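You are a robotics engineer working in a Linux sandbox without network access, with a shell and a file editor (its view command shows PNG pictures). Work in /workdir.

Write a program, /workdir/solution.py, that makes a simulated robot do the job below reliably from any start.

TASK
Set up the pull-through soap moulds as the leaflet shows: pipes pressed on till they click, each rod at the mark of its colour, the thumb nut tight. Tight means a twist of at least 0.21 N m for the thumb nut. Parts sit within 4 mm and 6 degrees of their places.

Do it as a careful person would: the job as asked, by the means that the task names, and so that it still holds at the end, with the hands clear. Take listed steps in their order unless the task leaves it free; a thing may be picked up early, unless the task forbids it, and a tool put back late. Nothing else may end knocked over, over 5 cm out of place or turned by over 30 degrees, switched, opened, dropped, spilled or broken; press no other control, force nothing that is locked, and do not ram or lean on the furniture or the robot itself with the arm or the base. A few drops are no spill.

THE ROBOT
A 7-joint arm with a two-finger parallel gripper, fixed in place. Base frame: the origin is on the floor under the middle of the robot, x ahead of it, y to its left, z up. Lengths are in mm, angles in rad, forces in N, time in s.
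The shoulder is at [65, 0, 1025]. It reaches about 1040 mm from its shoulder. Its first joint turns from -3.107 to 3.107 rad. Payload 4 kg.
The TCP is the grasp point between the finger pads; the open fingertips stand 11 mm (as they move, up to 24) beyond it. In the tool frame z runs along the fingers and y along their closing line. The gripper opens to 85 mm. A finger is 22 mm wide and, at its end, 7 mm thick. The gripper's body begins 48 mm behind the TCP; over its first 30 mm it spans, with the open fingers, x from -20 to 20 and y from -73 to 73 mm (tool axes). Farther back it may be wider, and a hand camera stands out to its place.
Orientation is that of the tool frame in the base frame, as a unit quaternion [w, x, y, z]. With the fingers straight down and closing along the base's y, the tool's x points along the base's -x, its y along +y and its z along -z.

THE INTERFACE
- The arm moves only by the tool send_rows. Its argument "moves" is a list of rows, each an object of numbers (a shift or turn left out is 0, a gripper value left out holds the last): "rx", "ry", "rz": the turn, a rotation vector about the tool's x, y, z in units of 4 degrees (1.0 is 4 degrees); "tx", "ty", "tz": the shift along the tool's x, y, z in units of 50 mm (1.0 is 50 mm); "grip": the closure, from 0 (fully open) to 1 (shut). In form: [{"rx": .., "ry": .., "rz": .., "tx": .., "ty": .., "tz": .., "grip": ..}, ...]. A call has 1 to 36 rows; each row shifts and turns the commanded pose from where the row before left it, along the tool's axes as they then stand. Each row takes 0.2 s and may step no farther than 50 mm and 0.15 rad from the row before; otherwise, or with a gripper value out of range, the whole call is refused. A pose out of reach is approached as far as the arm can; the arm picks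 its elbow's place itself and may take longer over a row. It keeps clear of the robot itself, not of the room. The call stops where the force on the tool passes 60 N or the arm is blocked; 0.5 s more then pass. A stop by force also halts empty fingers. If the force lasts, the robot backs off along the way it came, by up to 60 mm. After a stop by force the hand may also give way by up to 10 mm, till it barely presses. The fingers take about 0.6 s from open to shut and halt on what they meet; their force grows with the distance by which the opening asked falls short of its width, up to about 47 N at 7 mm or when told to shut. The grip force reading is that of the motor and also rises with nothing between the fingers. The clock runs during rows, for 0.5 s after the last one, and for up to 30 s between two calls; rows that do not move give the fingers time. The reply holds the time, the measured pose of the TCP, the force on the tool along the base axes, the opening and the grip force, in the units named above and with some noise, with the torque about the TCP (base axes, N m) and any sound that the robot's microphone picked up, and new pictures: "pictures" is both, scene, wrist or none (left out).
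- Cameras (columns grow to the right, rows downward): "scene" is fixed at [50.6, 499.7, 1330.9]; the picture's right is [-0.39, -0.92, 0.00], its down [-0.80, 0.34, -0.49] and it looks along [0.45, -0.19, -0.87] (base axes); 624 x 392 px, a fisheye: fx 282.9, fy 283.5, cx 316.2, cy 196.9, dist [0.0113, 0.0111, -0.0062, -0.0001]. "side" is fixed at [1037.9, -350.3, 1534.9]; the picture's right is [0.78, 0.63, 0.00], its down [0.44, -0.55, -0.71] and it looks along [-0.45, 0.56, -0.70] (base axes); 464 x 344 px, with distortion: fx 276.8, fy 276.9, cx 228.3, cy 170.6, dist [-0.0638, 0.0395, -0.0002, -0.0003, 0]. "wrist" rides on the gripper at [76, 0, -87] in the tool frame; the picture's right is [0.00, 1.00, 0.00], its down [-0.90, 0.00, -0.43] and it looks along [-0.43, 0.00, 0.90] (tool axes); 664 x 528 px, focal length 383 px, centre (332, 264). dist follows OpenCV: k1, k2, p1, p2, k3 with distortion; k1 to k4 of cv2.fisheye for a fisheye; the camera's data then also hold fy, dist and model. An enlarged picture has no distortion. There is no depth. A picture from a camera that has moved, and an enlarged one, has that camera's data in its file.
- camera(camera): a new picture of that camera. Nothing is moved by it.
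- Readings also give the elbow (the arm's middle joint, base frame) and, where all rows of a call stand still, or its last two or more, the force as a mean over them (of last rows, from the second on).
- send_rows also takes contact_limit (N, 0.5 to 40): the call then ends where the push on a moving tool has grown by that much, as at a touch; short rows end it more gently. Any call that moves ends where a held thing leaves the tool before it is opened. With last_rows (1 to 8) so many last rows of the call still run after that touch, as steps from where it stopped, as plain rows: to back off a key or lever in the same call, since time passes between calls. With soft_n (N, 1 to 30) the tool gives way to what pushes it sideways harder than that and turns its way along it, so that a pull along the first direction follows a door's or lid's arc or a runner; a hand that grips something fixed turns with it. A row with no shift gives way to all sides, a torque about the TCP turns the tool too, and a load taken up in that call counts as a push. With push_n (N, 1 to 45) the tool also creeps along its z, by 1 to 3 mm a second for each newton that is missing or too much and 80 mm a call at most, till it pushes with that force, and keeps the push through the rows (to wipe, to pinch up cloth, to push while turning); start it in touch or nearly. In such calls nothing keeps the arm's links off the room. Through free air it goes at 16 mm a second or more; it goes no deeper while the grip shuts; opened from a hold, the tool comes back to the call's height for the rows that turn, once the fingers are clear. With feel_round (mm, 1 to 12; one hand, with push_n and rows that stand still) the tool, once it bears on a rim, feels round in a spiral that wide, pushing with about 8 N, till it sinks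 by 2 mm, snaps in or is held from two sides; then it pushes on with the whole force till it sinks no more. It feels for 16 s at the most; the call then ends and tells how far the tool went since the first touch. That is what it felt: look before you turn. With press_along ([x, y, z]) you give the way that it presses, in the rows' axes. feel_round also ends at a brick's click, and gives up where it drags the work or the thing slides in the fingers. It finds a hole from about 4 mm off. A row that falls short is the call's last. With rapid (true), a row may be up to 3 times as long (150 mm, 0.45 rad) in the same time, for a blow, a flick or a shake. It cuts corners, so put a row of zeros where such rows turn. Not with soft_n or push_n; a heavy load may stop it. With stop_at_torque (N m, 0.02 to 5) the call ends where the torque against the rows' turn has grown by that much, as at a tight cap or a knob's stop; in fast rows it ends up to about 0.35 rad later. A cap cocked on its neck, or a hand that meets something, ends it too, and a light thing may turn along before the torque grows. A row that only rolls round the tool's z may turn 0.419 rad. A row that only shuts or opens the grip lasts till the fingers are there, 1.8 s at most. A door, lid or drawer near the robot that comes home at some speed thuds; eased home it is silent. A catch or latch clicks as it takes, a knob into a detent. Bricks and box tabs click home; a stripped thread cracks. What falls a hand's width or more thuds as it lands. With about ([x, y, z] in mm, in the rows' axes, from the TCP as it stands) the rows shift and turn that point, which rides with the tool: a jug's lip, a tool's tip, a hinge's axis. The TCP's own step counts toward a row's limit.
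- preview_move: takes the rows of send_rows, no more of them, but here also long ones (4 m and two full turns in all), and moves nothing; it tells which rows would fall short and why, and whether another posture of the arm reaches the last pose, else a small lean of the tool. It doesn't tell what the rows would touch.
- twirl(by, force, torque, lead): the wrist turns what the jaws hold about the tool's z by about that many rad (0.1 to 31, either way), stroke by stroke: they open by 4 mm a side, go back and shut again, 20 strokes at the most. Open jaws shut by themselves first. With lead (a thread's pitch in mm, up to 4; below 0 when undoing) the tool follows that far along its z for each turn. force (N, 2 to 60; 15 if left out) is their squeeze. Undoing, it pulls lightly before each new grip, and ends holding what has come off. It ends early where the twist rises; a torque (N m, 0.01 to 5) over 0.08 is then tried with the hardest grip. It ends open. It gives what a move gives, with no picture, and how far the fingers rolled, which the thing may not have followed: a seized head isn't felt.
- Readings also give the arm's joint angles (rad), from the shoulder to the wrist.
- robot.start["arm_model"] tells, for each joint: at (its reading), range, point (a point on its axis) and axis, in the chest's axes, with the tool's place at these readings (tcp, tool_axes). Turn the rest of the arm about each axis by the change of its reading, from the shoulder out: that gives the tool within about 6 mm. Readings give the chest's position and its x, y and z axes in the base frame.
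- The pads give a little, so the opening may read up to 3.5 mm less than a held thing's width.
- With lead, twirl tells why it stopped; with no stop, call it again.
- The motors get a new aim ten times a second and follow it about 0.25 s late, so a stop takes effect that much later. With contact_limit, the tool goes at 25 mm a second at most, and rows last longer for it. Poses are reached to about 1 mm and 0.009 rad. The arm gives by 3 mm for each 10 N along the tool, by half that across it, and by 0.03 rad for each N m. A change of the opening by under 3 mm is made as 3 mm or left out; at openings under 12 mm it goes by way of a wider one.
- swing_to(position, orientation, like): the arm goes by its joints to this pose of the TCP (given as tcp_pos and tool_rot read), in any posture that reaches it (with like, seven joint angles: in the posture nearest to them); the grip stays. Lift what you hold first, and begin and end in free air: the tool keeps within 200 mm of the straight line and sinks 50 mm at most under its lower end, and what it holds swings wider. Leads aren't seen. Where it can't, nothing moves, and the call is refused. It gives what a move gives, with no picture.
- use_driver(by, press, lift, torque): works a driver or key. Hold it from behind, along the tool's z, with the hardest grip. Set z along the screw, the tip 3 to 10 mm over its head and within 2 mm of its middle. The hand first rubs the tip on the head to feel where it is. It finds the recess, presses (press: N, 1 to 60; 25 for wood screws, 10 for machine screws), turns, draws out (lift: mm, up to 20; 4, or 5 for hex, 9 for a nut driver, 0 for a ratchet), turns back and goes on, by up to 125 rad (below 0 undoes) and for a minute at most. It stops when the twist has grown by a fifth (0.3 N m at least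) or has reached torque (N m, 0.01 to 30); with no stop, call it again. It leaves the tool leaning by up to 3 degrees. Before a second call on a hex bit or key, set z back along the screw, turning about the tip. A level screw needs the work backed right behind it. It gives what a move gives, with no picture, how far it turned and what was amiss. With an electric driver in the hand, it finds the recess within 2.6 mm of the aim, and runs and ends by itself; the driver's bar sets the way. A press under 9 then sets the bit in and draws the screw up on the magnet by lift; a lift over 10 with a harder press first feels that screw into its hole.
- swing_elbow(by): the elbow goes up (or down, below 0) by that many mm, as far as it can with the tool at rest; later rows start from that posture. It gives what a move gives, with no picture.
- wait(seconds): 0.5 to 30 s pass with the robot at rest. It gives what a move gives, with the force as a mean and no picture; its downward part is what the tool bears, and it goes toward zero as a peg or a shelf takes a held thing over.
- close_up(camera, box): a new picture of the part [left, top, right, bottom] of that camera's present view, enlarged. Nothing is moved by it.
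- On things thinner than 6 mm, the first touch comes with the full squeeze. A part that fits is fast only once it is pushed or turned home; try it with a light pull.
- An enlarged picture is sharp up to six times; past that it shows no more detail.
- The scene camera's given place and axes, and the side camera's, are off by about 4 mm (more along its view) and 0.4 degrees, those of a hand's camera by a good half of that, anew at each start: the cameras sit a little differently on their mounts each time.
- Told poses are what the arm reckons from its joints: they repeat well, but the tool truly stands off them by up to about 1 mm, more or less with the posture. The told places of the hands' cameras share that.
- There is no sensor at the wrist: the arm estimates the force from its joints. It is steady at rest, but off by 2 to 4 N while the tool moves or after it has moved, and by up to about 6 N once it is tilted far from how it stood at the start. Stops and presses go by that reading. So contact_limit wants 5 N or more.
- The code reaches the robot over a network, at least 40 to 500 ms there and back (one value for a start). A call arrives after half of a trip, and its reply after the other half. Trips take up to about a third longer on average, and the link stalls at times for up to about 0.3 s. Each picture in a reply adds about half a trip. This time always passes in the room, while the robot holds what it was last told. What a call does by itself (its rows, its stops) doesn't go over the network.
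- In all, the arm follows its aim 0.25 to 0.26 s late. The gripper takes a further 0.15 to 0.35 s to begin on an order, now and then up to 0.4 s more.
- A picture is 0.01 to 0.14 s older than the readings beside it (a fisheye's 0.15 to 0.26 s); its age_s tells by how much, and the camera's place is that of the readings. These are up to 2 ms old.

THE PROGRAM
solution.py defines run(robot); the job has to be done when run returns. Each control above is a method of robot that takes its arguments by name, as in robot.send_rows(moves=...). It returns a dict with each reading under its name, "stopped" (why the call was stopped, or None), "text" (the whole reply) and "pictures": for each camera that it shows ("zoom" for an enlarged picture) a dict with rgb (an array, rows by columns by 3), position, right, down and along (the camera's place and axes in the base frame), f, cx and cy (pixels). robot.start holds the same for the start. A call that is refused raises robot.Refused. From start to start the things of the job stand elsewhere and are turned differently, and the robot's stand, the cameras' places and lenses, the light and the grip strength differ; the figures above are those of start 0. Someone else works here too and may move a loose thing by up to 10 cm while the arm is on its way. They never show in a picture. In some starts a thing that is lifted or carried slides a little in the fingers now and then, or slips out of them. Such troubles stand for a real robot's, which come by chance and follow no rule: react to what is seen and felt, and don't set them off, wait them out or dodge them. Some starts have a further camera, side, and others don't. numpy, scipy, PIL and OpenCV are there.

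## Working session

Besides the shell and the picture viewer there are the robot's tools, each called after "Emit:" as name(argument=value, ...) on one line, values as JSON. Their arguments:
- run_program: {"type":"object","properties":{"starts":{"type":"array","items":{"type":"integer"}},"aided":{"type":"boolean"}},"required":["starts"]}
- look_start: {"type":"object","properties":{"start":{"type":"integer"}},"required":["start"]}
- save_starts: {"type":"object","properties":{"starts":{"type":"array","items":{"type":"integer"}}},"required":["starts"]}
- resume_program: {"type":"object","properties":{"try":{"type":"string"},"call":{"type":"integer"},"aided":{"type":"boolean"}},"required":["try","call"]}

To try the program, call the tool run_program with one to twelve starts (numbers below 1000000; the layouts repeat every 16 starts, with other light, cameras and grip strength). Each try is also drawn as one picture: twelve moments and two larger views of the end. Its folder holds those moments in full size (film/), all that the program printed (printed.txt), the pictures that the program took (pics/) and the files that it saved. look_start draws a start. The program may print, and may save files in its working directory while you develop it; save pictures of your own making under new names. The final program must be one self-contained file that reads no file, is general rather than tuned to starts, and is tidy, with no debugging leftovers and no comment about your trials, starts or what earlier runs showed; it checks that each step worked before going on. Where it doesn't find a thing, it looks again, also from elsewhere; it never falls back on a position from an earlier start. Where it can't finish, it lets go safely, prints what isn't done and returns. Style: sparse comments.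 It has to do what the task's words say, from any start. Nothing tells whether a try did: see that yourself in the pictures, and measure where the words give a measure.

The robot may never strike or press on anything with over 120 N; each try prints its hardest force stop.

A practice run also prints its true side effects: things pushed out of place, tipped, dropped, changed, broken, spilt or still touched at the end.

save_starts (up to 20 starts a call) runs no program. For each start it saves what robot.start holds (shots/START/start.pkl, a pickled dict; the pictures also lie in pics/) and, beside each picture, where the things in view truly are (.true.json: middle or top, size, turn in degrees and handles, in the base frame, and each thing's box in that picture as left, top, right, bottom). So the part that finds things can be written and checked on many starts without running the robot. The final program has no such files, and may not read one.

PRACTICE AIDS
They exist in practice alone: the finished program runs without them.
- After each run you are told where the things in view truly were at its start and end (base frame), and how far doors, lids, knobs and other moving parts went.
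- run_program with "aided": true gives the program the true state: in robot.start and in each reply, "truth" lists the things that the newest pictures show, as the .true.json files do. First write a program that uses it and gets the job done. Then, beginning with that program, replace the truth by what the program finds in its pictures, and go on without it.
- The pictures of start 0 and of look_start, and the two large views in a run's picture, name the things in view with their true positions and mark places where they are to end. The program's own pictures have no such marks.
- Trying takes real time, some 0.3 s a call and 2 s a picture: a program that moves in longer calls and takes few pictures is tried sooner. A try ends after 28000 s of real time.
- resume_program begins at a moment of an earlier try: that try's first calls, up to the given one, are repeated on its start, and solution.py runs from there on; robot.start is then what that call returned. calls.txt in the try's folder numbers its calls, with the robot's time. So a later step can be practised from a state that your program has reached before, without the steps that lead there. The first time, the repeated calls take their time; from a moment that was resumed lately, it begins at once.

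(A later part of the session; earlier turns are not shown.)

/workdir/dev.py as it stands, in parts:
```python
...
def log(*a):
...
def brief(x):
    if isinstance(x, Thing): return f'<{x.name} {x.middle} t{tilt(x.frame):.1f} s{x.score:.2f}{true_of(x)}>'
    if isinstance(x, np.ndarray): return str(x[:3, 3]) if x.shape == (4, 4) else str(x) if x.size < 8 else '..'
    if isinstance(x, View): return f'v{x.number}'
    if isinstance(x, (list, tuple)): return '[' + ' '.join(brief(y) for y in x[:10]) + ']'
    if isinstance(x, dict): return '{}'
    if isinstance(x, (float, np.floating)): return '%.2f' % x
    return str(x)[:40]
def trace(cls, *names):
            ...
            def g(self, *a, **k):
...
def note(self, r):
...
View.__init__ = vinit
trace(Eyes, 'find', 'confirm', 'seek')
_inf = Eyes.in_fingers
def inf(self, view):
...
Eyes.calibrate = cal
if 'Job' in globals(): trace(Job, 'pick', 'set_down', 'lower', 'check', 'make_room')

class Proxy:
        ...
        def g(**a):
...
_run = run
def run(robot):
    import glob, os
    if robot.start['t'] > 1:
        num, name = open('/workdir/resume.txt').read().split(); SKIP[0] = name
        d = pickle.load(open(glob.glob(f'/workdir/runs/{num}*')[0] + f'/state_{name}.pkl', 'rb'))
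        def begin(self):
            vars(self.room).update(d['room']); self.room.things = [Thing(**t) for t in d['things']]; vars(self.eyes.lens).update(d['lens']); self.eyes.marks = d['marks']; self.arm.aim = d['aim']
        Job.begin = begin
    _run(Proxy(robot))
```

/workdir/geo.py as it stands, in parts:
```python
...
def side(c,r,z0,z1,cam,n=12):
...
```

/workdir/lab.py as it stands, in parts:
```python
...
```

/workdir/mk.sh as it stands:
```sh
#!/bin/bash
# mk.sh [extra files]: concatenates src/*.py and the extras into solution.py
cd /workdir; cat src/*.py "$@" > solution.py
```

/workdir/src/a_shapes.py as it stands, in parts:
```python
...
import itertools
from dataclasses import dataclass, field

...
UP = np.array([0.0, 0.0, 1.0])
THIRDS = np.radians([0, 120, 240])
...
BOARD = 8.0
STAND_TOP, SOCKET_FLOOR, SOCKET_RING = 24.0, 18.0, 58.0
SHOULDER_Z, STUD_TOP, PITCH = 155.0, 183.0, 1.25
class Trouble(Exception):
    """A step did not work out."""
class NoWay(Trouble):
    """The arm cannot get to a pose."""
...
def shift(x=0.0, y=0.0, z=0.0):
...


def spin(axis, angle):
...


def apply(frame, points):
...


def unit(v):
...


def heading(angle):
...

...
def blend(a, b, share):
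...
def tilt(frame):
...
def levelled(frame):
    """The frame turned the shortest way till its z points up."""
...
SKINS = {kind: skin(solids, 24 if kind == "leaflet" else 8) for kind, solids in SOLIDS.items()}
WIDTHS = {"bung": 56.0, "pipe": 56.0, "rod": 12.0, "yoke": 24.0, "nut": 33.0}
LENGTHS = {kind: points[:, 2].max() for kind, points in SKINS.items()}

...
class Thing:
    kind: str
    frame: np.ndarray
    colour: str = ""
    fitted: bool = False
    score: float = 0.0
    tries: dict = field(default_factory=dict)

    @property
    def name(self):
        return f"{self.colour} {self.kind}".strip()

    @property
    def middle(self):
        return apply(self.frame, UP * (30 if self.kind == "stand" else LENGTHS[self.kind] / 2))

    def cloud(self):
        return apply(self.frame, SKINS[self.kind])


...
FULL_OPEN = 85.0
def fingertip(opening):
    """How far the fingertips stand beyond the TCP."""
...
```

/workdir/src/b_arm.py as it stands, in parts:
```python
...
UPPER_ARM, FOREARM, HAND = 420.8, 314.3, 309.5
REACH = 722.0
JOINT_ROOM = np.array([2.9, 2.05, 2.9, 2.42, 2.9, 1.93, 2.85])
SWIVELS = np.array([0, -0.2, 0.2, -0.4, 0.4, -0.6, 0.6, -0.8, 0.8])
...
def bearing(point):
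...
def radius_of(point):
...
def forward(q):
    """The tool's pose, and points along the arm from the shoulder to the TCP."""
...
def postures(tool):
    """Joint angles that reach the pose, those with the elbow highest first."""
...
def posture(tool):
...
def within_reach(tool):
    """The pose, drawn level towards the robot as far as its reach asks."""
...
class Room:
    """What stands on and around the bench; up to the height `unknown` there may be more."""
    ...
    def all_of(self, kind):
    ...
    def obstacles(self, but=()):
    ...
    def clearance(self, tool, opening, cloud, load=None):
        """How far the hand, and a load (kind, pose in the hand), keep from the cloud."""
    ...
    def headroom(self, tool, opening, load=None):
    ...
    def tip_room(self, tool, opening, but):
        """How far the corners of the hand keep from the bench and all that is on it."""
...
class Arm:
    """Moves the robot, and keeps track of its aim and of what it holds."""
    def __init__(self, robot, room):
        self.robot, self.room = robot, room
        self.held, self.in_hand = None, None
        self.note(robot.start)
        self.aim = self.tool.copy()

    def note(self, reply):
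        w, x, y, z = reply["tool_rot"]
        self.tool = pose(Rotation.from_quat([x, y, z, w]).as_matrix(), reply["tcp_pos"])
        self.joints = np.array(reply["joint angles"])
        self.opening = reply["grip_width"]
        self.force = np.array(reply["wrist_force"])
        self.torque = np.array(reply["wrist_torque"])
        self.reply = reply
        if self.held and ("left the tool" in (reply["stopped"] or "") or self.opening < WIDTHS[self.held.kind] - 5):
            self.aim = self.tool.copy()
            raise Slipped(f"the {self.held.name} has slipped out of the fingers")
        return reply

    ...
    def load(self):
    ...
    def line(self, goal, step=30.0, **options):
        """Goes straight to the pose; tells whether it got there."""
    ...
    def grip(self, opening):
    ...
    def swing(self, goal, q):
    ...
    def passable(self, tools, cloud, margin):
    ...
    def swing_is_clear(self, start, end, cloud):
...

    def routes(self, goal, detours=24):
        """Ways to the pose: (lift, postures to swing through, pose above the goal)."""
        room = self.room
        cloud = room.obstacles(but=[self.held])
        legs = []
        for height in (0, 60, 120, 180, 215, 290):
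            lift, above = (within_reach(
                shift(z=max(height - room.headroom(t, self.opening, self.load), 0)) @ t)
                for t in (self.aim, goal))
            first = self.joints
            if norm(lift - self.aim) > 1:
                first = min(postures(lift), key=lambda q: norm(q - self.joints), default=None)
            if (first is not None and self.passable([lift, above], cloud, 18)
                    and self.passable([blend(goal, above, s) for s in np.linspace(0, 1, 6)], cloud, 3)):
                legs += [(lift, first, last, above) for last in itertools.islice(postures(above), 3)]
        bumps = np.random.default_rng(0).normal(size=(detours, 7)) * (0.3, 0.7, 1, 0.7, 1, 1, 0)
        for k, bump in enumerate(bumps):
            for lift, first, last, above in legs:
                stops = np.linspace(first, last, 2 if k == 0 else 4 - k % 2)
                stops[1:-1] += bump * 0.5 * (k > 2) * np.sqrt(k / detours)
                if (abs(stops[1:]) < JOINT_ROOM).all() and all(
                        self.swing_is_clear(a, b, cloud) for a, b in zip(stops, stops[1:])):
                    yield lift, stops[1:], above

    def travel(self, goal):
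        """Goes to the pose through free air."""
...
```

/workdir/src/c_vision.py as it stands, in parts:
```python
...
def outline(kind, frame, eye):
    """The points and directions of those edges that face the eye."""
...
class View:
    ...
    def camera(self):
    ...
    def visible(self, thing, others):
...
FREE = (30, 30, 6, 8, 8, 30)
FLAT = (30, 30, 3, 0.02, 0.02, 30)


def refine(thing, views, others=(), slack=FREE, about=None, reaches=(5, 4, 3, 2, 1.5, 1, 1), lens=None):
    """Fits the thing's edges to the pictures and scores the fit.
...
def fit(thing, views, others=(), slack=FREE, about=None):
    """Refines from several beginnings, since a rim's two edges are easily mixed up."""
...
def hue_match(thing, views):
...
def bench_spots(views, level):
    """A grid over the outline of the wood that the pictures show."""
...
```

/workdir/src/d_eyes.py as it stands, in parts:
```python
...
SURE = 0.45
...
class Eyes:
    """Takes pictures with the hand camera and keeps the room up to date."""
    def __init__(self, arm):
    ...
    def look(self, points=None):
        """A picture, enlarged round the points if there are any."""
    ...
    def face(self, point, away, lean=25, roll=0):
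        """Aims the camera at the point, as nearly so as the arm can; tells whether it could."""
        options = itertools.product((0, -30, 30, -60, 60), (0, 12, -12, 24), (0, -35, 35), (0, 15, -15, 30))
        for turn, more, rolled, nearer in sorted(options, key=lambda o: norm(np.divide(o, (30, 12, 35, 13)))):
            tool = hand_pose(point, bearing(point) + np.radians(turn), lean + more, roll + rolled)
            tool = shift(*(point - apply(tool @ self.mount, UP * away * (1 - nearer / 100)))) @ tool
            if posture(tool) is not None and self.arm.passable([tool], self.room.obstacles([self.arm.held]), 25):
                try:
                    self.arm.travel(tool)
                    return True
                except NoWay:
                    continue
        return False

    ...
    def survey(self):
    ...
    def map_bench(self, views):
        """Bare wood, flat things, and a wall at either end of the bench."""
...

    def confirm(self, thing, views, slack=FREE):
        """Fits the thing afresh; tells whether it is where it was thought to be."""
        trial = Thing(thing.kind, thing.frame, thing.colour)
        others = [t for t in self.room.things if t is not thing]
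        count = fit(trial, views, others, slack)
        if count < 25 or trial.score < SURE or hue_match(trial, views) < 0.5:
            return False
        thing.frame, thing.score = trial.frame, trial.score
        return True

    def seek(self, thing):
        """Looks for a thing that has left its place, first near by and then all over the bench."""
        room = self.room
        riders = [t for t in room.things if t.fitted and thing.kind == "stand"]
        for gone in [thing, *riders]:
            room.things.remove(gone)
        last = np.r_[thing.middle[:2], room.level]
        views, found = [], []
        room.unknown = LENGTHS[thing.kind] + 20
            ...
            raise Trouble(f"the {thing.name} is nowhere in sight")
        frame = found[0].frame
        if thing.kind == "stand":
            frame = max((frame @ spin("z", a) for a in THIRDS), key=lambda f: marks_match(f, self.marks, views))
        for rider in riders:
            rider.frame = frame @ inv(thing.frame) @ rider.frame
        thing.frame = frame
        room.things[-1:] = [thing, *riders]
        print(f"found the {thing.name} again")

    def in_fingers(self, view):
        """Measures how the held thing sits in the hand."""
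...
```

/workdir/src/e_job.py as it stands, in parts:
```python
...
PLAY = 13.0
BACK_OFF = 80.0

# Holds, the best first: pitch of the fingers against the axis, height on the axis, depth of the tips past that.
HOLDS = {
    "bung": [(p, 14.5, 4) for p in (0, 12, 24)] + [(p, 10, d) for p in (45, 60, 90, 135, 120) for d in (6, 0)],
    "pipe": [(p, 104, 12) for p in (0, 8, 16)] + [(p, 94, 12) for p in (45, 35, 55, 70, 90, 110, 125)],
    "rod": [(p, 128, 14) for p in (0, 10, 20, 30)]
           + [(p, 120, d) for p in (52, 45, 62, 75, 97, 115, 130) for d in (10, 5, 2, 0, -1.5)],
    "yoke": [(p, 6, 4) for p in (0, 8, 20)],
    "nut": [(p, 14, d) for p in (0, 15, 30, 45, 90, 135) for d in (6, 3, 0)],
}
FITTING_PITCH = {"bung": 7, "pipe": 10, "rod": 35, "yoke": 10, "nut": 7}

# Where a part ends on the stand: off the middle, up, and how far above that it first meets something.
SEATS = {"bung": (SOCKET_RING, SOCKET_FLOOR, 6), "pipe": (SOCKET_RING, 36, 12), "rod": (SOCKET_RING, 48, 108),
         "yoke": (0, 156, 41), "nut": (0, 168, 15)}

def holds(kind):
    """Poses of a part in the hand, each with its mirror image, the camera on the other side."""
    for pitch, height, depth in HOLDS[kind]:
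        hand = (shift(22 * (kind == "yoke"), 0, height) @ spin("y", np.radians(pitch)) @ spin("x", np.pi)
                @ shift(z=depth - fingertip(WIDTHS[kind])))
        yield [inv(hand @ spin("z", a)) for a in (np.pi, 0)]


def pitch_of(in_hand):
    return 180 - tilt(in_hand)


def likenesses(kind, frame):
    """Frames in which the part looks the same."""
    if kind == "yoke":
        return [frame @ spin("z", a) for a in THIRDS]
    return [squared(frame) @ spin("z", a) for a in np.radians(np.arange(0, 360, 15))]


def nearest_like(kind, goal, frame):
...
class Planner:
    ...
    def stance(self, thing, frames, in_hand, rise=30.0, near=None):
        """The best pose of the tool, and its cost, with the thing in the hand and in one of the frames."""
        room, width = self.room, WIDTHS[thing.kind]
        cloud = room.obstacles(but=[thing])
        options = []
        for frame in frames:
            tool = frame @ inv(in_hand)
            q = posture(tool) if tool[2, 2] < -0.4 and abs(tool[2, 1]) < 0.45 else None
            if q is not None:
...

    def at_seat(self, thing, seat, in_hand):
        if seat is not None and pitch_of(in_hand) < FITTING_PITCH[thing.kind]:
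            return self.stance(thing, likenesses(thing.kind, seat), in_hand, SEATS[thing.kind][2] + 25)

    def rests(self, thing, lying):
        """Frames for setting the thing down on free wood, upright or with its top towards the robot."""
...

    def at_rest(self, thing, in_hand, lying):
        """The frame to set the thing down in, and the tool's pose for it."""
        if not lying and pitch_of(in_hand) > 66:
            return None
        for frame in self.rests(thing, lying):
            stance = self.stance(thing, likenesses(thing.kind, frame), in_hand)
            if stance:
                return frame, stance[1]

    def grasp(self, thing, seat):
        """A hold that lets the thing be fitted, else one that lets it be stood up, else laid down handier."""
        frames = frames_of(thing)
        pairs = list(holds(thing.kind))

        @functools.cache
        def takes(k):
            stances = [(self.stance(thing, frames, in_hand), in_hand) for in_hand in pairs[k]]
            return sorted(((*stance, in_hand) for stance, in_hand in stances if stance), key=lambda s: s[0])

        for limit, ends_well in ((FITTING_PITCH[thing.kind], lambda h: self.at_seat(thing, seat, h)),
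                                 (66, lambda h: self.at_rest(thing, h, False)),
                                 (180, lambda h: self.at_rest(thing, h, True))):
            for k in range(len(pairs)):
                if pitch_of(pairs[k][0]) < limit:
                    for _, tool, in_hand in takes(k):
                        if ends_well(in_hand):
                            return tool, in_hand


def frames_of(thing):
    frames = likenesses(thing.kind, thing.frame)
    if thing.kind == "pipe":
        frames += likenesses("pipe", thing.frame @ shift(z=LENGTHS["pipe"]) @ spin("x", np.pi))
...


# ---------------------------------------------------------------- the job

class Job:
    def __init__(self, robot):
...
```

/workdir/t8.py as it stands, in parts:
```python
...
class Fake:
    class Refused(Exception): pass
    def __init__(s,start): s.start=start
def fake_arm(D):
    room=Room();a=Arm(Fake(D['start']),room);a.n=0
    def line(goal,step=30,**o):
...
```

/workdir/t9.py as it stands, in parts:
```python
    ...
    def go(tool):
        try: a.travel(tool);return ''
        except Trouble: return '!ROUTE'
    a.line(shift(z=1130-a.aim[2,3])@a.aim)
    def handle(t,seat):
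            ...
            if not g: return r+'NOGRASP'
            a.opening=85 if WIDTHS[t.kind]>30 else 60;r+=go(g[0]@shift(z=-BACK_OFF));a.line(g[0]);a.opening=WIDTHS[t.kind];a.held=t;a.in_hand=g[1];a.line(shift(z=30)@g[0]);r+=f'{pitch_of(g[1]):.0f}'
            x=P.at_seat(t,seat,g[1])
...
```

```bash
cd /workdir; python - <<'E'
p='src/a_shapes.py';s=open(p).read()
s=s.replace('''LENGTHS = {''','''STEM = 5.0
LENGTHS = {''')
s=s.replace("    tries: dict = field(default_factory=dict)\n","    failures: int = 0\n").replace("dataclass, field","dataclass")
open(p,'w').write(s)

p='src/b_arm.py';s=open(p).read()
s=s.replace('''        self.held, self.in_hand = None, None
''','''        self.held, self.in_hand, self.width = None, None, 0.0
''')
s=s.replace("self.opening < WIDTHS[self.held.kind] - 5)","self.opening < self.width - 4)")
old=s[s.index('    def routes('):]
new='''    def leg_is_clear(self, low, high, cloud):
        gaps = [self.room.clearance(blend(low, high, s), self.opening, cloud, self.load) for s in np.linspace(0, 1, 9)]
        return min(gaps) > min(3, gaps[0] - 1) and self.passable([high], cloud, 18)

    def routes(self, goal, detours=24):
        """Ways to above the pose, over everything if possible: (lift, postures to swing through, end)."""
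        room = self.room
        cloud = room.obstacles(but=[self.held])
        legs = []
        for height in (OVER_ALL, OVER_ALL + 40, OVER_ALL + 90, 160, 110, 60, 20):
            lift, above = (within_reach(
                shift(z=max(height - room.unknown - room.headroom(t, self.opening, self.load), 0)) @ t)
                for t in (self.aim, goal))
            first = self.joints
            if norm(lift - self.aim) > 1:
                first = min(postures(lift), key=lambda q: norm(q - self.joints), default=None)
            if first is not None and self.leg_is_clear(self.aim, lift, cloud) and self.leg_is_clear(goal, above, cloud):
                legs += [(lift, first, last, above) for last in itertools.islice(postures(above), 3)]
        bumps = np.random.default_rng(0).normal(size=(detours, 7)) * (0.3, 0.7, 1, 0.7, 1, 1, 0)
        for k, bump in enumerate(bumps):
            for lift, first, last, above in legs:
                stops = np.linspace(first, last, 2 if k == 0 else 4 - k % 2)
                stops[1:-1] += bump * 0.5 * (k > 2) * np.sqrt(k / detours)
                if (abs(stops[1:]) < JOINT_ROOM).all() and all(
                        self.swing_is_clear(a, b, cloud) for a, b in zip(stops, stops[1:])):
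                    yield lift, stops[1:], above

    def hover(self, goal):
        """Goes through free air to where the pose lies clear below."""
        for _ in range(2):
            for lift, stops, above in itertools.islice(self.routes(goal), 4):
                if norm(lift - self.aim) > 1 and not self.line(lift):
                    break
                if abs(stops - self.joints).max() < 0.15 and self.line(above):
                    return
                poses = [forward(q)[0] for q in stops[:-1]] + [above]
                if all(self.swing(t, q) for t, q in zip(poses, stops)):
                    return
        raise NoWay("found no way for the arm")

    def go(self, goal, step=30.0):
        if norm(goal - self.aim) > 0.01 and not self.line(goal, step):
            raise NoWay("the arm fell short of its aim")
'''
s=s.replace(old,new)
s=s.replace('''REACH = 722.0
''','''REACH = 724.0
OVER_ALL = 205.0
''')
open(p,'w').write(s)

p='src/c_vision.py';s=open(p).read()
s=s.replace('''FLAT = (30, 30, 3, 0.02, 0.02, 30)
''','''FLAT = (30, 30, 3, 0.02, 0.02, 30)
SLIDING = (30, 30, 0.02, 0.02, 0.02, 30)
''')
open(p,'w').write(s)

p='src/d_eyes.py';s=open(p).read()
s=s.replace('''                    self.arm.travel(tool)
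''','''                    self.arm.hover(tool)
                    self.arm.go(tool)
''')
old=s[s.index('    def confirm('):s.index('    def seek(')]
new='''    def confirm(self, thing, view):
        """Fits the thing afresh; tells whether it is where it was thought to be."""
        others = [t for t in self.room.things if t is not thing]
        trial = Thing(thing.kind, thing.frame, thing.colour)
        count = fit(trial, [view], others, SLIDING if thing.kind == "stand" else FREE)
        if thing.kind != "stand" and tilt(thing.frame) < 4:
            upright = Thing(thing.kind, levelled(thing.frame), thing.colour)
            upright_count = fit(upright, [view], others, FLAT)
            if upright.score > 0.93 * trial.score:
                trial, count = upright, upright_count
        if count < 25 or trial.score < SURE or hue_match(trial, [view]) < 0.5:
            return False
        thing.frame, thing.score = trial.frame, trial.score
        self.settle(thing, view)
        return True

    def settle(self, thing, view):
        """One picture tells distance poorly, so the thing is slid along the line of sight onto what bears it."""
        gaps = self.room.level + np.array([0, BOARD, SOCKET_FLOOR]) - thing.cloud()[:, 2].min()
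        gap, sight = min(gaps, key=abs), unit(thing.middle - view.camera[:3, 3])
        if abs(gap) < -5 * sight[2]:
            thing.frame = shift(*(sight * gap / sight[2])) @ thing.frame

    def has_left(self, thing, view):
        """Whether the view plainly shows the thing's place without it."""
        others = [t for t in self.room.things if t is not thing]
        eye = view.camera[:3, 3]
        in_view = len(view.visible(thing, others)[0]) / len(outline(thing.kind, thing.frame, eye)[0])
        if in_view < (0.3 if thing.kind == "stand" else 0.6) or norm(thing.middle - eye) > 520:
            return False
        trial = Thing(thing.kind, thing.frame, thing.colour)
        refine(trial, [view], others, FLAT)
        return trial.score * (0.5 + hue_match(trial, [view])) < 0.5

    def review(self):
        """Finds again whatever in sight has been moved."""
        view = self.look()
        moved = [t for t in self.room.things if t.kind != "leaflet" and not t.fitted
                 and t is not self.arm.held and self.has_left(t, view)]
        for thing in moved:
            self.seek(thing)
        if moved:
            raise Trouble(f"the {moved[0].name} was not where it had been")

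'''
s=s.replace(old,new)
s=s.replace('''        print(f"found the {thing.name} again")
''','')
open(p,'w').write(s)

p='src/e_job.py';s=open(p).read()
old=s[s.index('# Holds, the best'):s.index('FITTING_PITCH')]
new='''# Holds, the best first: pitch of the fingers against the axis, height on the axis, depth of the tips past that.
HOLDS = {
    "bung": [(p, 14.5, 4) for p in (0, 12, 24)] + [(p, 10, d) for p in (45, 60, 90, 135, 120) for d in (6, 0)],
    "pipe": [(p, 104, 12) for p in (0, 8, 16)] + [(p, 94, 12) for p in (45, 35, 55, 70, 90, 110, 125)]
            + [(p, 60, d) for p in (90, 75, 105) for d in (12, 7, 4)],
    "rod": [(p, 128, 14) for p in (0, 10, 20, 30)] + [(p, 118, d) for p in (52, 45, 62) for d in (10, 5, 2)]
           + [(p, z, d) for p in (52, 62, 75, 97, 115, 130) for z, d in ((80, 3), (50, 6), (35, 4))],
    "yoke": [(p, 6, 4) for p in (0, 8, 20, 35)],
    "nut": [(p, 14, d) for p in (0, 15, 30, 45, 90, 135) for d in (6, 3, 0)],
}
'''
s=s.replace(old,new)
old=s[s.index('def holds('):s.index('def pitch_of')]
new='''def holds(kind):
    """Poses of a part in the hand, each with its mirror image, the camera on the other side."""
    for pitch, height, depth in HOLDS[kind]:
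        hand = (shift(22 * (kind == "yoke"), 0, height) @ spin("y", np.radians(pitch)) @ spin("x", np.pi)
                @ shift(z=depth - fingertip(width_at(kind, height))))
        yield [inv(hand @ spin("z", a)) for a in (np.pi, 0)]


def width_at(kind, height):
    return STEM if kind == "rod" and height < 100 else WIDTHS[kind]


def width_in(kind, in_hand):
    return width_at(kind, apply(inv(in_hand), UP * 18)[2])


'''
s=s.replace(old,new)
s=s.replace("np.radians(np.arange(0, 360, 15))","np.radians(np.arange(0, 360, 10))")
s=s.replace("room, width = self.room, WIDTHS[thing.kind]","room, width = self.room, width_in(thing.kind, in_hand)")
s=s.replace("abs(tool[2, 1]) < 0.45","abs(tool[2, 1]) < 0.7")
s=s.replace("pitch_of(in_hand) < FITTING_PITCH[thing.kind]:\n            return self.stance","pitch_of(in_hand) < FITTING_PITCH[thing.kind] + 3:\n            return self.stance")
old=s[s.index('    def at_rest('):s.index('def frames_of')]
new='''    def at_rest(self, thing, in_hand, lying):
        """The frame to set the thing down in, and the tool's pose for it."""
        if not lying and pitch_of(in_hand) > RAISING_PITCH:
            return None
        for frame in self.rests(thing, lying):
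            stance = self.stance(thing, likenesses(thing.kind, frame), in_hand)
            if stance and any(self.stance(thing, frames_of(thing.kind, frame), h)
                              for pair in holds(thing.kind) for h in pair
                              if pitch_of(h) < (RAISING_PITCH if lying else FITTING_PITCH[thing.kind])):
                return frame, stance[1]

    def grasp(self, thing, seat):
        """A hold that lets the thing be fitted, else one that lets it be stood up, else laid down handier."""
        frames = frames_of(thing.kind, thing.frame)
        pairs = list(holds(thing.kind))

        @functools.cache
        def takes(k):
            stances = [(self.stance(thing, frames, in_hand), in_hand) for in_hand in pairs[k]]
            return sorted(((*stance, in_hand) for stance, in_hand in stances if stance), key=lambda s: s[0])

        for limit, ends_well in ((FITTING_PITCH[thing.kind], lambda h: self.at_seat(thing, seat, h)),
                                 (RAISING_PITCH, lambda h: self.at_rest(thing, h, False)),
                                 (180, lambda h: self.at_rest(thing, h, True))):
            for k in range(len(pairs)):
                if pitch_of(pairs[k][0]) < limit:
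                    for _, tool, in_hand in takes(k):
                        if ends_well(in_hand):
                            return tool, in_hand


'''
s=s.replace(old,new)
old=s[s.index('def frames_of'):s.index('# ---------------------------------------------------------------- the job')]
new='''def frames_of(kind, frame):
    """A pipe may be taken either way up."""
    ends = [frame, frame @ shift(z=LENGTHS[kind]) @ spin("x", np.pi)] if kind == "pipe" else [frame]
    return [f for end in ends for f in likenesses(kind, end)]


'''
s=s.replace(old,new)
s=s.replace('''"nut": 7}
''','''"nut": 7}
RAISING_PITCH = 66
''')
open('src/e_plan.py','w').write(s[:s.index('\n\n# ---------------------------------------------------------------- the job')])
open('src/f_job.py','w').write(s[s.index('\n\n# ---------------------------------------------------------------- the job'):])
import os;os.remove(p)

p='t8.py';s=open(p).read()
s=s.replace("    def __init__(s,start): s.start=start\n","    def __init__(s,start): s.start=start\n    def camera(s,**k): return s.start\n")
open(p,'w').write(s)
p='t9.py';s=open(p).read()
s=s.replace("a.travel(tool);","a.hover(tool);a.go(tool);").replace("a.opening=WIDTHS[t.kind]","a.opening=width_in(t.kind,g[1])").replace("r+=f'{pitch_of(g[1]):.0f}'","r+=f'{pitch_of(g[1]):.0f}'+'s'*(a.opening<6)")
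open(p,'w').write(s)
E
python -c "
import pickle;D=pickle.load(open('data/16.pkl','rb'));print(D['start'].keys(), D['start'].get('pictures',{}).keys())"; time sh par.sh t9.py
```

```text
dict_keys(['stopped', 'text', 't', 'tcp_pos', 'tool_rot', 'wrist_force', 'wrist_torque', 'grip_width', 'grasp_force', 'joint angles', 'elbow', 'chest position', 'chest axes', 'truth', 'pictures', 'arm_model']) dict_keys(['scene', 'wrist', 'side'])
16 bu:0 bu:0 bu:0 pi:0 pi:45^0 pi:55^0 gr:10 pr:10 br:97s_62s^0 yo:0 nu:0 8s
17 clear-gr:52s^ bu:0 bu:0 bu:0 pi:0 pi:45^0 pi:45^0 gr:0 br:0 pr:0 yo:0 nu:15^0 8s
18 bu:0 bu:0 bu:0 pi:0 pi:45^0 pi:45^0 br:0 gr:0 pr:75s_62^0 yo:0 nu:0 9s
19 bu:0 bu:24^0 bu:12^0 pi:0 pi:8 pi:45^0 gr:0 pr:0 br:0 yo:0 nu:0 7s
20 clear-gr:52s^ bu:!ROUTE0 bu:0 bu:12^0 pi:0 pi:55^0 pi:45^0 gr:0 br:0 pr:0 yo:0 nu:0 8s
21 clear-gr:52s^ bu:0 bu:12^0 bu:0 pi:8 pi:0 pi:70_45^0 gr:10 pr:0 br:97s_62^0 yo:0 nu:0 10s
22 bu:12^0 bu:0 bu:12^0 pi:0 pi:NOGRASP pi:45^0 pr:0 gr:0 br:10 yo:0 nu:0 7s
23 bu:0 bu:0 bu:0 pi:0 pi:45^0 pi:45^0 gr:0 pr:0 br:75s_62s^0 yo:0 nu:0 8s
24 bu:0 bu:12^0 bu:0 pi:0 pi:45^0 pi:45^0 pr:0 gr:0 br:0 yo:0 nu:30^0 7s
25 clear-gr:52s^ bu:12^!ROUTE0 bu:0 bu:0 pi:70_55^0 pi:45^0 pi:45^0 gr:0 pr:10 br:75s_62^0 yo:0 nu:0 13s
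26 bu:0 bu:0 bu:0 pi:0 pi:45^0 pi:45^0 br:10 gr:0 pr:20 yo:0 nu:0 6s
27 clear-gr:52s^ bu:0 bu:0 bu:0 pi:0 pi:45^0 pi:45^0 gr:0 pr:20 br:75s_62^0 yo:0 nu:0 12s
28 bu:0 bu:0 bu:0 pi:0 pi:45^0 pi:45^0 pr:0 br:10 gr:0 yo:0 nu:15^0 7s
29 bu:12^!ROUTE0 bu:0 bu:0 pi:0 pi:45^0 pi:45^0 br:0 gr:0 pr:0 yo:0 nu:0 7s
30 bu:0 bu:24^!ROUTE0!ROUTE bu:24^!ROUTE0!ROUTE pi:0 pi:45^0 pi:45^0 gr:0 pr:0 br:97s_62s^0 yo:0 nu:0 10s
31 bu:12^0 bu:0 bu:12^0 pi:0 pi:45^0 pi:55^0 br:10 pr:10 gr:0 yo:0 nu:0 7s
real	1m32.660s
user	2m57.279s
sys	0m1.642s
```

```bash
cd /workdir; sed -e "s/except Trouble: return '!ROUTE'/except Trouble: dbg(a,tool);return '!ROUTE'/" -e "1a from t12 import dbg" t9.py > t9d.py; cat > t12.py <<'E'
from t8 import *
def dbg(a,goal):
    room=a.room;cloud=room.obstacles([a.held]);print('FROM',a.aim[:3,3],a.joints.round(2).tolist(),'TO',goal[:3,3],posture(goal).round(2).tolist())
    for height in (205,295,110,20):
        lift,above=(within_reach(shift(z=max(height-room.headroom(t,a.opening,a.load),0))@t) for t in (a.aim,goal))
        print('  ',height,posture(lift),posture(above),a.leg_is_clear(a.aim,lift,cloud),a.leg_is_clear(goal,above,cloud))
E
OMP_NUM_THREADS=1 python t9d.py 20 25 29 30
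```

```text
FROM [269.5 522.8 838.5] [1.6, 1.06, -0.0, 1.22, 0.84, 1.39, 0.8] TO [504.4 136.9 851.4] [0.3, 0.59, 0.0, 1.73, -0.01, 0.82, 0.03]
   205 [ 1.6  0.9 -0.   1.1  0.8  1.6  1. ] [ 0.3  0.4  0.   1.6 -0.   1.1  0. ] False True
   295 [ 1.6  0.8 -0.   1.   0.8  1.7  1.2] [ 0.3  0.4 -0.   1.4 -0.   1.4  0. ] False True
   110 [1.6 1.  0.  1.2 0.8 1.4 0.9] [ 0.3  0.6 -0.   1.7 -0.   0.9  0. ] False True
   20 [ 1.6  1.1 -0.   1.2  0.8  1.4  0.8] [ 0.3  0.6  0.   1.7 -0.   0.8  0. ] False True
20 clear-gr:52s^ bu:!ROUTE0 bu:0 bu:12^0 pi:0 pi:55^0 pi:45^0 gr:0 br:0 pr:0 yo:0 nu:0 7s
FROM [361.1 522.3 850. ] [1.0, 1.02, -0.0, 0.84, -0.09, 1.46, -0.44] TO [344.  512.  852.1] [1.06, 0.82, 0.0, 1.24, -0.0, 1.08, -0.0]
   205 [ 1.   1.   0.   0.6 -0.1  1.8 -0.5] [ 1.1  0.7  0.   1.1 -0.   1.3 -0. ] False True
   295 None [ 1.1  0.7  0.   0.8 -0.   1.6 -0. ] True True
   110 [ 1.   1.   0.   0.8 -0.1  1.5 -0.4] [ 1.1  0.8 -0.   1.2 -0.   1.1 -0. ] False True
   20 [ 1.   1.  -0.   0.8 -0.1  1.5 -0.4] [ 1.1  0.8  0.   1.2 -0.   1.1 -0. ] False True
25 clear-gr:52s^ bu:12^!ROUTE0 bu:0 bu:0 pi:70_55^0 pi:45^0 pi:45^0 gr:0 pr:10 br:75s_62^0 yo:0 nu:0 12s
FROM [ 312.2 -539.7  849.3] [-1.09, 1.0, -0.0, 0.89, 0.09, 1.44, 0.44] TO [ 296.  -528.   851.4] [-1.15, 0.81, -0.0, 1.28, 0.0, 1.06, -0.0]
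   205 [-1.1  0.9  0.   0.7  0.1  1.7  0.5] [-1.2  0.7 -0.   1.1  0.   1.3 -0. ] False True
   295 None [-1.2  0.7  0.   0.9  0.   1.6 -0. ] True True
   110 [-1.1  1.  -0.   0.9  0.1  1.5  0.4] [-1.2  0.8  0.   1.3  0.   1.1 -0. ] False True
   20 [-1.1  1.  -0.   0.9  0.1  1.4  0.4] [-1.2  0.8 -0.   1.3  0.   1.1 -0. ] False True
29 bu:12^!ROUTE0 bu:0 bu:0 pi:0 pi:45^0 pi:45^0 br:0 gr:0 pr:0 yo:0 nu:0 6s
FROM [334.4 431.4 843.5] [0.85, 0.91, -0.0, 1.18, -0.26, 1.39, -0.57] TO [296.  424.  851.9] [1.06, 0.63, -0.0, 1.65, 0.0, 0.86, -0.0]
   205 [ 0.9  0.8 -0.   1.  -0.3  1.7 -0.6] [ 1.1  0.5  0.   1.5  0.   1.1 -0. ] True False
   295 [ 0.9  0.8  0.   0.8 -0.3  1.9 -0.7] [ 1.1  0.4 -0.   1.3  0.   1.4 -0. ] True False
   110 [ 0.9  0.9 -0.   1.2 -0.3  1.4 -0.6] [ 1.1  0.6 -0.   1.6  0.   0.9 -0. ] True False
   20 [ 0.9  0.9 -0.   1.2 -0.3  1.4 -0.6] [ 1.1  0.6 -0.   1.7  0.   0.9 -0. ] True False
FROM [296.  424.  801.9] [1.06, 0.71, 0.0, 1.7, 0.0, 0.74, -0.0] TO [ 426.2 -133.3  820.8] [-0.35, 0.53, -0.0, 2.01, 0.0, 0.6, -1.24]
   205 [ 1.1  0.5  0.   1.5  0.   1.2 -0. ] [-0.3  0.3 -0.   1.8  0.   1.1 -1.2] False True
   295 [ 1.1  0.4  0.   1.3  0.   1.5 -0. ] [-0.3  0.2  0.   1.6  0.   1.4 -1.2] False True
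   110 [ 1.1  0.6  0.   1.6  0.   0.9 -0. ] [-0.3  0.4 -0.   1.9  0.   0.8 -1.2] False False
   20 [ 1.1  0.7  0.   1.7  0.   0.7 -0. ] [-0.3  0.5 -0.   2.   0.   0.6 -1.2] False False
FROM [334.4 431.4 843.5] [0.85, 0.91, -0.0, 1.18, -0.26, 1.39, -0.57] TO [296.  424.  851.9] [1.06, 0.63, -0.0, 1.65, 0.0, 0.86, -0.0]
   205 [ 0.9  0.8 -0.   1.  -0.3  1.7 -0.6] [ 1.1  0.5  0.   1.5  0.   1.1 -0. ] True False
   295 [ 0.9  0.8  0.   0.8 -0.3  1.9 -0.7] [ 1.1  0.4 -0.   1.3  0.   1.4 -0. ] True False
   110 [ 0.9  0.9 -0.   1.2 -0.3  1.4 -0.6] [ 1.1  0.6 -0.   1.6  0.   0.9 -0. ] True False
   20 [ 0.9  0.9 -0.   1.2 -0.3  1.4 -0.6] [ 1.1  0.6 -0.   1.7  0.   0.9 -0. ] True False
FROM [296.  424.  801.9] [1.06, 0.71, 0.0, 1.7, 0.0, 0.74, -0.0] TO [ 525.1 -115.8  820.9] [-0.24, 0.67, 0.0, 1.7, 0.0, 0.77, 0.75]
   205 [ 1.1  0.5  0.   1.5  0.   1.2 -0. ] [-0.2  0.5 -0.   1.5  0.   1.2  0.8] False True
   295 [ 1.1  0.4  0.   1.3  0.   1.5 -0. ] [-0.2  0.4  0.   1.3  0.   1.5  0.8] False True
   110 [ 1.1  0.6  0.   1.6  0.   0.9 -0. ] [-0.2  0.6 -0.   1.6  0.   0.9  0.8] False False
   20 [ 1.1  0.7  0.   1.7  0.   0.7 -0. ] [-0.2  0.7  0.   1.7  0.   0.8  0.8] False False
30 bu:0 bu:24^!ROUTE0!ROUTE bu:24^!ROUTE0!ROUTE pi:0 pi:45^0 pi:45^0 gr:0 pr:0 br:97s_62s^0 yo:0 nu:0 9s
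```

```bash
cd /workdir; python - <<'E'
p='src/b_arm.py';s=open(p).read()
old=s[s.index('    def leg_is_clear('):s.index('        bumps = ')]
new='''    def summit(self, low, height, cloud):
        """A pose that high over the bench, with room round it and a clear way down to the low one."""
        room = self.room
        top = shift(z=max(height - room.unknown - room.headroom(low, self.opening, self.load), 0)) @ low
        for aside, turn in [(0, 0), *itertools.product((35, 80), np.radians([0, 60, -60, 120, -120, 180]))]:
            high = within_reach(shift(*-aside * heading(bearing(low[:3, 3]) + turn)) @ top)
            if self.passable([high], cloud, 20) and posture(high) is not None:
                gaps = [room.clearance(blend(low, high, s), self.opening, cloud, self.load)
                        for s in np.linspace(0, 1, 12)]
                if min(gaps) > min(3, gaps[0] - 1):
                    return high

    def routes(self, goal, detours=24):
        """Ways to above the pose, over everything if possible: (lift, postures to swing through, end)."""
        cloud = self.room.obstacles(but=[self.held])
        legs = []
        for height in (OVER_ALL, OVER_ALL + 40, OVER_ALL + 90, 160, 110, 60, 20):
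            lift, above = (self.summit(t, height, cloud) for t in (self.aim, goal))
            if lift is not None and above is not None:
                first = min(postures(lift), key=lambda q: norm(q - self.joints))
                first = first if norm(lift - self.aim) > 1 else self.joints
                legs += [(lift, first, last, above) for last in itertools.islice(postures(above), 3)]
'''
s=s.replace(old,new)
open(p,'w').write(s)
E
cat > t11.py <<'E'
from t8 import *
s=22
D,V,lens=load(s);a=fake_arm(D);e=Eyes(a);room=a.room;T,lens.error=pickle.load(open(f'data/found{s}.pkl','rb'));room.things=[Thing(*t) for t in T]
room.level=T[0][1][2,3];room.unknown=0;room.spots=bench_spots(V['survey'],room.level);e.map_bench(V['survey'])
t=max(room.all_of('pipe'),key=lambda t:radius_of(t.middle));cloud=room.obstacles([t]);print(t.middle,room.level)
for k,pair in enumerate(holds('pipe')):
  for h in pair:
    for f in frames_of('pipe',t.frame):
        tool=f@inv(h)
        if tool[2,2]<-.4 and abs(tool[2,1])<.7 and posture(tool) is not None and HOLDS['pipe'][k][0]==90: print(HOLDS['pipe'][k],round(tool[2,1],2),posture(shift(z=30)@tool) is not None,round(room.tip_room(tool,69,t),1),round(room.clearance(tool,69,cloud)))
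E
OMP_NUM_THREADS=1 python t11.py & OMP_NUM_THREADS=1 python t9d.py 20 25 29 30; wait
```

```text
[162.  843.2 768.3] 741.3159708118994
(90, 94, 12) -0.5 True -1.6 48
(90, 94, 12) -0.64 True -6.8 31
(90, 94, 12) 0.64 True -7.4 6
(90, 94, 12) 0.5 True -2.2 31
(90, 94, 12) 0.5 True -1.6 26
(90, 94, 12) 0.64 True -6.8 2
(90, 94, 12) -0.64 True -7.4 6
(90, 94, 12) -0.5 True -2.2 31
(90, 60, 12) -0.5 True -5.7 33
(90, 60, 12) -0.64 True -7.1 13
(90, 60, 12) 0.64 True -7.1 2
(90, 60, 12) 0.5 True -5.7 26
(90, 60, 12) 0.5 True -5.7 26
(90, 60, 12) 0.64 True -7.1 2
(90, 60, 12) -0.64 True -7.1 13
(90, 60, 12) -0.5 True -5.7 33
(90, 60, 7) -0.5 True -3.3 31
(90, 60, 7) -0.64 True -6.1 13
(90, 60, 7) 0.64 True -6.1 -3
(90, 60, 7) 0.5 True -3.3 26
(90, 60, 7) 0.5 True -3.3 26
(90, 60, 7) 0.64 True -6.1 -3
(90, 60, 7) -0.64 True -6.1 13
(90, 60, 7) -0.5 True -3.3 31
(90, 60, 4) -0.5 True -3.0 29
(90, 60, 4) -0.64 True -6.1 13
(90, 60, 4) 0.64 True -6.1 -3
(90, 60, 4) 0.5 True -3.0 26
(90, 60, 4) 0.5 True -3.0 26
(90, 60, 4) 0.64 True -6.1 -3
(90, 60, 4) -0.64 True -6.1 13
(90, 60, 4) -0.5 True -3.0 29
20 clear-gr:52s^ bu:0 bu:0 bu:12^0 pi:0 pi:55^0 pi:45^0 gr:0 br:0 pr:0 yo:0 nu:0 8s
25 clear-gr:52s^ bu:12^0 bu:0 bu:0 pi:70_55^0 pi:45^0 pi:45^0 gr:0 pr:10 br:75s_62^0 yo:0 nu:0 14s
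29 bu:12^0 bu:0 bu:0 pi:0 pi:45^0 pi:45^0 br:0 gr:0 pr:0 yo:0 nu:0 8s
30 bu:0 bu:24^0 bu:24^0 pi:0 pi:45^0 pi:45^0 gr:0 pr:0 br:97s_62s^0 yo:0 nu:0 10s
```

```bash
cd /workdir; python - <<'E'
p='src/e_plan.py';s=open(p).read()
s=s.replace("[(p, 60, d) for p in (90, 75, 105) for d in (12, 7, 4)]","[(p, z, d) for d in (12, 7, 4) for p in (90, 75, 105) for z in (60, 88, 108)]")
open(p,'w').write(s)
E
cat > src/f_job.py <<'E'


# ---------------------------------------------------------------- the job

class Job:
    def __init__(self, robot):
        self.room = Room()
        self.arm = Arm(robot, self.room)
        self.eyes = Eyes(self.arm)
        self.planner = Planner(self.room)

    @property
    def stand(self):
        return self.room.all_of("stand")[0]

    def seat(self, kind, socket):
        out, up, _ = SEATS[kind]
        return self.stand.frame @ spin("z", THIRDS[socket]) @ shift(out, 0, up)

    def loose(self):
        return [t for t in self.room.things if t.kind in WIDTHS and not t.fitted]

    def on_stand(self, thing):
        return norm((thing.cloud() - self.stand.middle)[:, :2], axis=1).min() < 100

    def approach(self, tool):
        self.arm.hover(tool)
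        self.eyes.review()
        self.arm.go(tool)

    def pick(self, thing, seat):
        arm, eyes = self.arm, self.eyes
        grasp = self.planner.grasp(thing, seat)
        if not grasp:
            raise NoWay(f"there is no room to take the {thing.name}")
        tool, in_hand = grasp
        width = width_in(thing.kind, in_hand)
        arm.grip(FULL_OPEN if width > 30 else 60)
        self.approach(tool @ shift(z=-BACK_OFF))
        if not eyes.confirm(thing, eyes.look()):
            eyes.seek(thing)
            raise Trouble(f"the {thing.name} was not where it had been")
        stance = self.planner.stance(thing, frames_of(thing.kind, thing.frame), in_hand, near=tool)
        if not stance or norm((stance[1] - tool)[:3, :3]) > 0.45:
            raise Trouble(f"the {thing.name} lies otherwise than it seemed")
        tool = stance[1]
        arm.grip(width + PLAY)
        arm.go(tool @ shift(z=-BACK_OFF + 20))
        if not arm.line(tool, 5, contact_limit=7):
            met_early = norm((arm.tool - tool)[:3, 3]) > 4
            arm.aim = arm.tool @ shift(z=-1)
            if met_early:
                arm.line(arm.aim @ shift(z=-BACK_OFF))
                raise Trouble(f"the fingers met something at the {thing.name}")
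        arm.grip(0)
        if not -4 < arm.opening - width < 2.5:
            self.let_go(width)
            raise Trouble(f"the fingers missed the {thing.name}")
        arm.held, arm.in_hand, arm.width = thing, in_hand, width
        arm.line(shift(z=30) @ arm.aim, 6)
        self.check_hold()

    def check_hold(self, also=()):
        """Makes sure that the thing is still in the hand, and how."""
        arm = self.arm
        view = self.eyes.look(np.vstack([apply(arm.tool @ arm.in_hand, SKINS[arm.held.kind]), *also]))
        if not self.eyes.in_fingers(view):
            raise Trouble(f"the {arm.held.name} can't be made out in the hand")
        return view

    def line_up(self, goal, *heights):
        """Brings the held thing down over the goal, by stages that each mend the error of the last."""
        arm = self.arm
        for height in heights:
            now = arm.tool @ arm.in_hand
            want = shift(z=height) @ nearest_like(arm.held.kind, goal, now)
            if norm((want - now)[:3, :3]) > 0.07 and not self.planner.stance(
                    arm.held, [shift(z=-height) @ want], arm.in_hand, height):
                raise Trouble(f"the {arm.held.name} sits askew in the hand")
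            arm.line(blend(want @ inv(arm.in_hand), want @ inv(now) @ arm.aim, 0.4), 3)
        return (arm.tool @ arm.in_hand - want)[:3, 3]

    def height_over(self, goal):
        return (self.arm.tool @ self.arm.in_hand)[2, 3] - goal[2, 3]

    def lower(self, goal, to, step=2.0):
        """Lowers the held thing till it is that high over the goal or touches; gives its height."""
        self.arm.line(shift(z=to - self.height_over(goal)) @ self.arm.aim, step, contact_limit=6)
        return self.height_over(goal)

    def let_go(self, width):
        arm = self.arm
        if arm.held:
            arm.held.frame = arm.tool @ arm.in_hand
        arm.held = None
        arm.grip(width + PLAY)
        arm.line(arm.aim @ shift(z=-BACK_OFF), 12)

    def set_down(self):
        arm, thing = self.arm, self.arm.held
        rest = self.planner.at_rest(thing, arm.in_hand, False) or self.planner.at_rest(thing, arm.in_hand, True)
        if not rest:
            raise NoWay(f"there is no room to set the {thing.name} down")
        goal, tool = rest
        self.approach(shift(z=30) @ tool)
        self.check_hold()
        self.line_up(goal, 12, 6)
        self.lower(goal, -4, 1.0)
        self.let_go(arm.width)
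        if not self.eyes.confirm(thing, self.eyes.look()):
            self.eyes.seek(thing)

    def move_aside(self, thing):
        self.pick(thing, None)
        self.set_down()

    def insert(self, socket, tool):
        arm, eyes, thing = self.arm, self.eyes, self.arm.held
        kind, stand = thing.kind, self.stand
        entry = SEATS[kind][2]
        self.approach(shift(z=entry + 25) @ tool)
        self.check_hold()
        if not eyes.confirm(stand, eyes.look()):
            eyes.seek(stand)
            raise Trouble("the stand was not where it had been")
        seat = self.seat(kind, socket)
        self.line_up(seat, entry + 10)
        self.check_hold()
        self.line_up(seat, entry + 3)
        if kind == "nut":
            self.lower(seat, entry - 6, 1.0)
            self.screw(seat)
        else:
            self.sink(seat, entry, 6 if kind == "pipe" else 2.5)
        if kind == "pipe":
            self.press(seat)
        self.let_go(arm.width)
        self.check(thing, seat)

    def sink(self, seat, entry, enough):
        """Lowers the held thing into its seat, feeling round wherever it is held up."""
        arm = self.arm
        if self.lower(seat, entry - 9, 1.0) < entry - 7 and entry > 8:
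            self.lower(seat, -4, 4.0)
        for _ in range(3):
            if self.height_over(seat) < enough:
                return
            arm.push(9, 0.4, feel_round=3)
            if self.height_over(seat) > enough:
                self.lower(seat, -4, 3.0)
        if self.height_over(seat) > enough + 2:
            arm.line(shift(z=entry + 20 - self.height_over(seat)) @ arm.aim, 8)
            raise Trouble(f"the {arm.held.name} would not go in")

    def press(self, seat):
        for push in (20, 28, 36, 45, 45):
            heard = self.arm.push(push).get("heard", "")
            if "snap" in heard or "click" in heard:
                return

    def screw(self, seat):
        arm = self.arm
        arm.held = None
        for _ in range(6):
            arm.note(arm.robot.twirl(by=20, force=15, torque=0.3, lead=PITCH))
            arm.aim = arm.tool.copy()
            if arm.reply["stopped"]:
                break

    def check(self, thing, seat):
        view = self.eyes.look()
        thing.frame = nearest_like(thing.kind, seat, thing.frame)
        if not self.eyes.confirm(thing, view, settle=False):
            self.eyes.seek(thing)
        off, sight = (thing.frame - seat)[:3, 3], unit(thing.middle - view.camera[:3, 3])
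        if norm(off - sight * np.clip(off @ sight, -3, 3)) > 3 or tilt(thing.frame) > 5:
            raise Trouble(f"the {thing.name} is not seated")
        thing.frame, thing.fitted = nearest_like(thing.kind, seat, thing.frame), True

    def recover(self):
        arm, thing = self.arm, self.arm.held
        thing.frame, arm.held = arm.tool @ arm.in_hand, None
        arm.line(within_reach(shift(z=60) @ arm.aim))
        arm.grip(FULL_OPEN)
        self.eyes.seek(thing)

    def fit_part(self, kind, socket):
        arm = self.arm
        colour = self.eyes.marks[socket] if kind == "rod" else ""
        for _ in range(12):
            try:
                seat = self.seat(kind, socket)
                if not arm.held:
                    choice = [t for t in self.loose() if (t.kind, t.colour) == (kind, colour)]
                    self.pick(min(choice, key=lambda t: (not self.on_stand(t), abs(t.frame[2, 2]) < 0.9)), seat)
                stance = self.planner.at_seat(arm.held, seat, arm.in_hand)
                if stance:
                    return self.insert(socket, stance[1])
                self.set_down()
            except Slipped as trouble:
                print(trouble)
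                self.recover()
            except Trouble as trouble:
                print(trouble)
        raise Trouble(f"the {kind} could not be fitted")

    def begin(self):
        self.arm.line(shift(z=1130 - self.arm.aim[2, 3]) @ self.arm.aim)
        self.eyes.survey()
        for thing in self.loose():
            if self.on_stand(thing):
                self.move_aside(thing)

    def do(self):
        self.begin()
        for kind in SEATS:
            for socket in range(3 if SEATS[kind][0] else 1):
                self.fit_part(kind, socket)


def run(robot):
    Job(robot).do()
E
python - <<'E'
p='/workdir/src/d_eyes.py';s=open(p).read()
s=s.replace("def confirm(self, thing, view):","def confirm(self, thing, view, settle=True):").replace("        self.settle(thing, view)\n","        if settle:\n            self.settle(thing, view)\n")
open(p,'w').write(s)
p='/workdir/dev.py';s=open(p).read()
s=s.replace("trace(Job, 'pick', 'set_down', 'lower', 'check', 'make_room')","trace(Job, 'pick', 'set_down', 'lower', 'check', 'line_up', 'sink', 'screw')")
s=s.replace("trace(Eyes, 'find', 'confirm', 'seek')","trace(Eyes, 'find', 'confirm', 'seek')\ntrace(Arm, 'push')")
s=s.replace("    if isinstance(x, dict): return '{}'","    if isinstance(x, dict): return f\"tcp {np.array(x['tcp_pos'])} F {np.array(x['wrist_force'])}\" if 'tcp_pos' in x else '{}'")
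s=s.replace("_run(Proxy(robot))","""import builtins; _p = builtins.print
    globals()['print'] = lambda *a: (_p(*a), log('PRINT', *a))
    try: _run(Proxy(robot))
    except Exception as e:
        import traceback; log(traceback.format_exc()); _p('CRASH', repr(e))""")
open(p,'w').write(s)
E
sh mk.sh dev.py; python -c "import solution"; rm -f log.txt
```

```text
(no output)
```

Emit:
run_program(starts=[26,28], aided=true)

```text
start 26: the program ran to its end; ended at 543 s after 293 calls; force stops 0; side effects: none; picture: runs/017_start26/film.png
truly, at the start (base frame, mm): column stand middle [445.0, 360.0, 832.0], turned -140.0 degrees; pipe bung middle [306.0, 210.0, 755.0], turned 38.0 degrees; pipe bung middle [-29.0, 587.0, 755.0], turned 150.0 degrees; pipe bung middle [15.0, 666.0, 755.0], turned -30.0 degrees; pink pull rod middle [769.0, 285.0, 814.0], turned 34.0 degrees; green pull rod middle [585.0, 240.0, 822.0], turned 170.0 degrees; brown pull rod middle [742.0, 118.0, 822.0], turned -130.0 degrees; three-armed yoke middle [552.0, 83.0, 764.0], turned -43.0 degrees; clear pipe middle [180.0, 389.0, 773.0], turned 16.0 degrees; clear pipe middle [121.0, 581.0, 808.0], turned -45.0 degrees; clear pipe middle [202.0, 570.0, 775.0], turned -140.0 degrees; thumb nut middle [690.0, 5.0, 750.0], turned 65.0 degrees; pipe board middle [156.0, 545.0, 744.0], turned -45.0 degrees
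truly, at the end (base frame, mm): 
the pipe was not where it had been
the pipe was not where it had been
the pipe was not where it had been
the pipe was not where it had been
the pipe was not where it had been
the pipe was not where it had been
the pipe was not where it had been
the pipe was not where it had been
the pipe was not where it had been
the pipe was not where it had been
the pipe was not where it had been
CRASH Trouble('the pipe could not be fitted')

start 28: the program ran to its end; ended at 767 s after 348 calls; force stops 0; side effects: none; picture: runs/017_start28/film.png
truly, at the start (base frame, mm): column stand middle [505.0, 320.0, 832.0], turned -153.0 degrees; pipe bung middle [374.0, 139.0, 755.0], turned -94.0 degrees; pipe bung middle [263.0, 286.0, 755.0], turned -155.0 degrees; pipe bung middle [430.0, 543.0, 755.0], turned 91.0 degrees; pink pull rod middle [712.0, 132.0, 822.0], turned -42.0 degrees; green pull rod middle [639.0, 172.0, 822.0], turned -174.0 degrees; brown pull rod middle [796.0, 93.0, 822.0], turned 143.0 degrees; three-armed yoke middle [607.0, 38.0, 764.0], turned -42.0 degrees; clear pipe middle [28.0, 556.0, 768.0], turned -36.0 degrees; clear pipe middle [192.0, 510.0, 808.0], turned -45.0 degrees; clear pipe middle [291.0, 573.0, 776.0], turned -68.0 degrees; thumb nut middle [768.0, -26.0, 750.0], turned 138.0 degrees; pull rod board middle [645.0, 58.0, 749.0], turned -42.0 degrees
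truly, at the end (base frame, mm): 
the pipe is nowhere in sight
the pipe is nowhere in sight
CRASH ValueError('min() iterable argument is empty')
```

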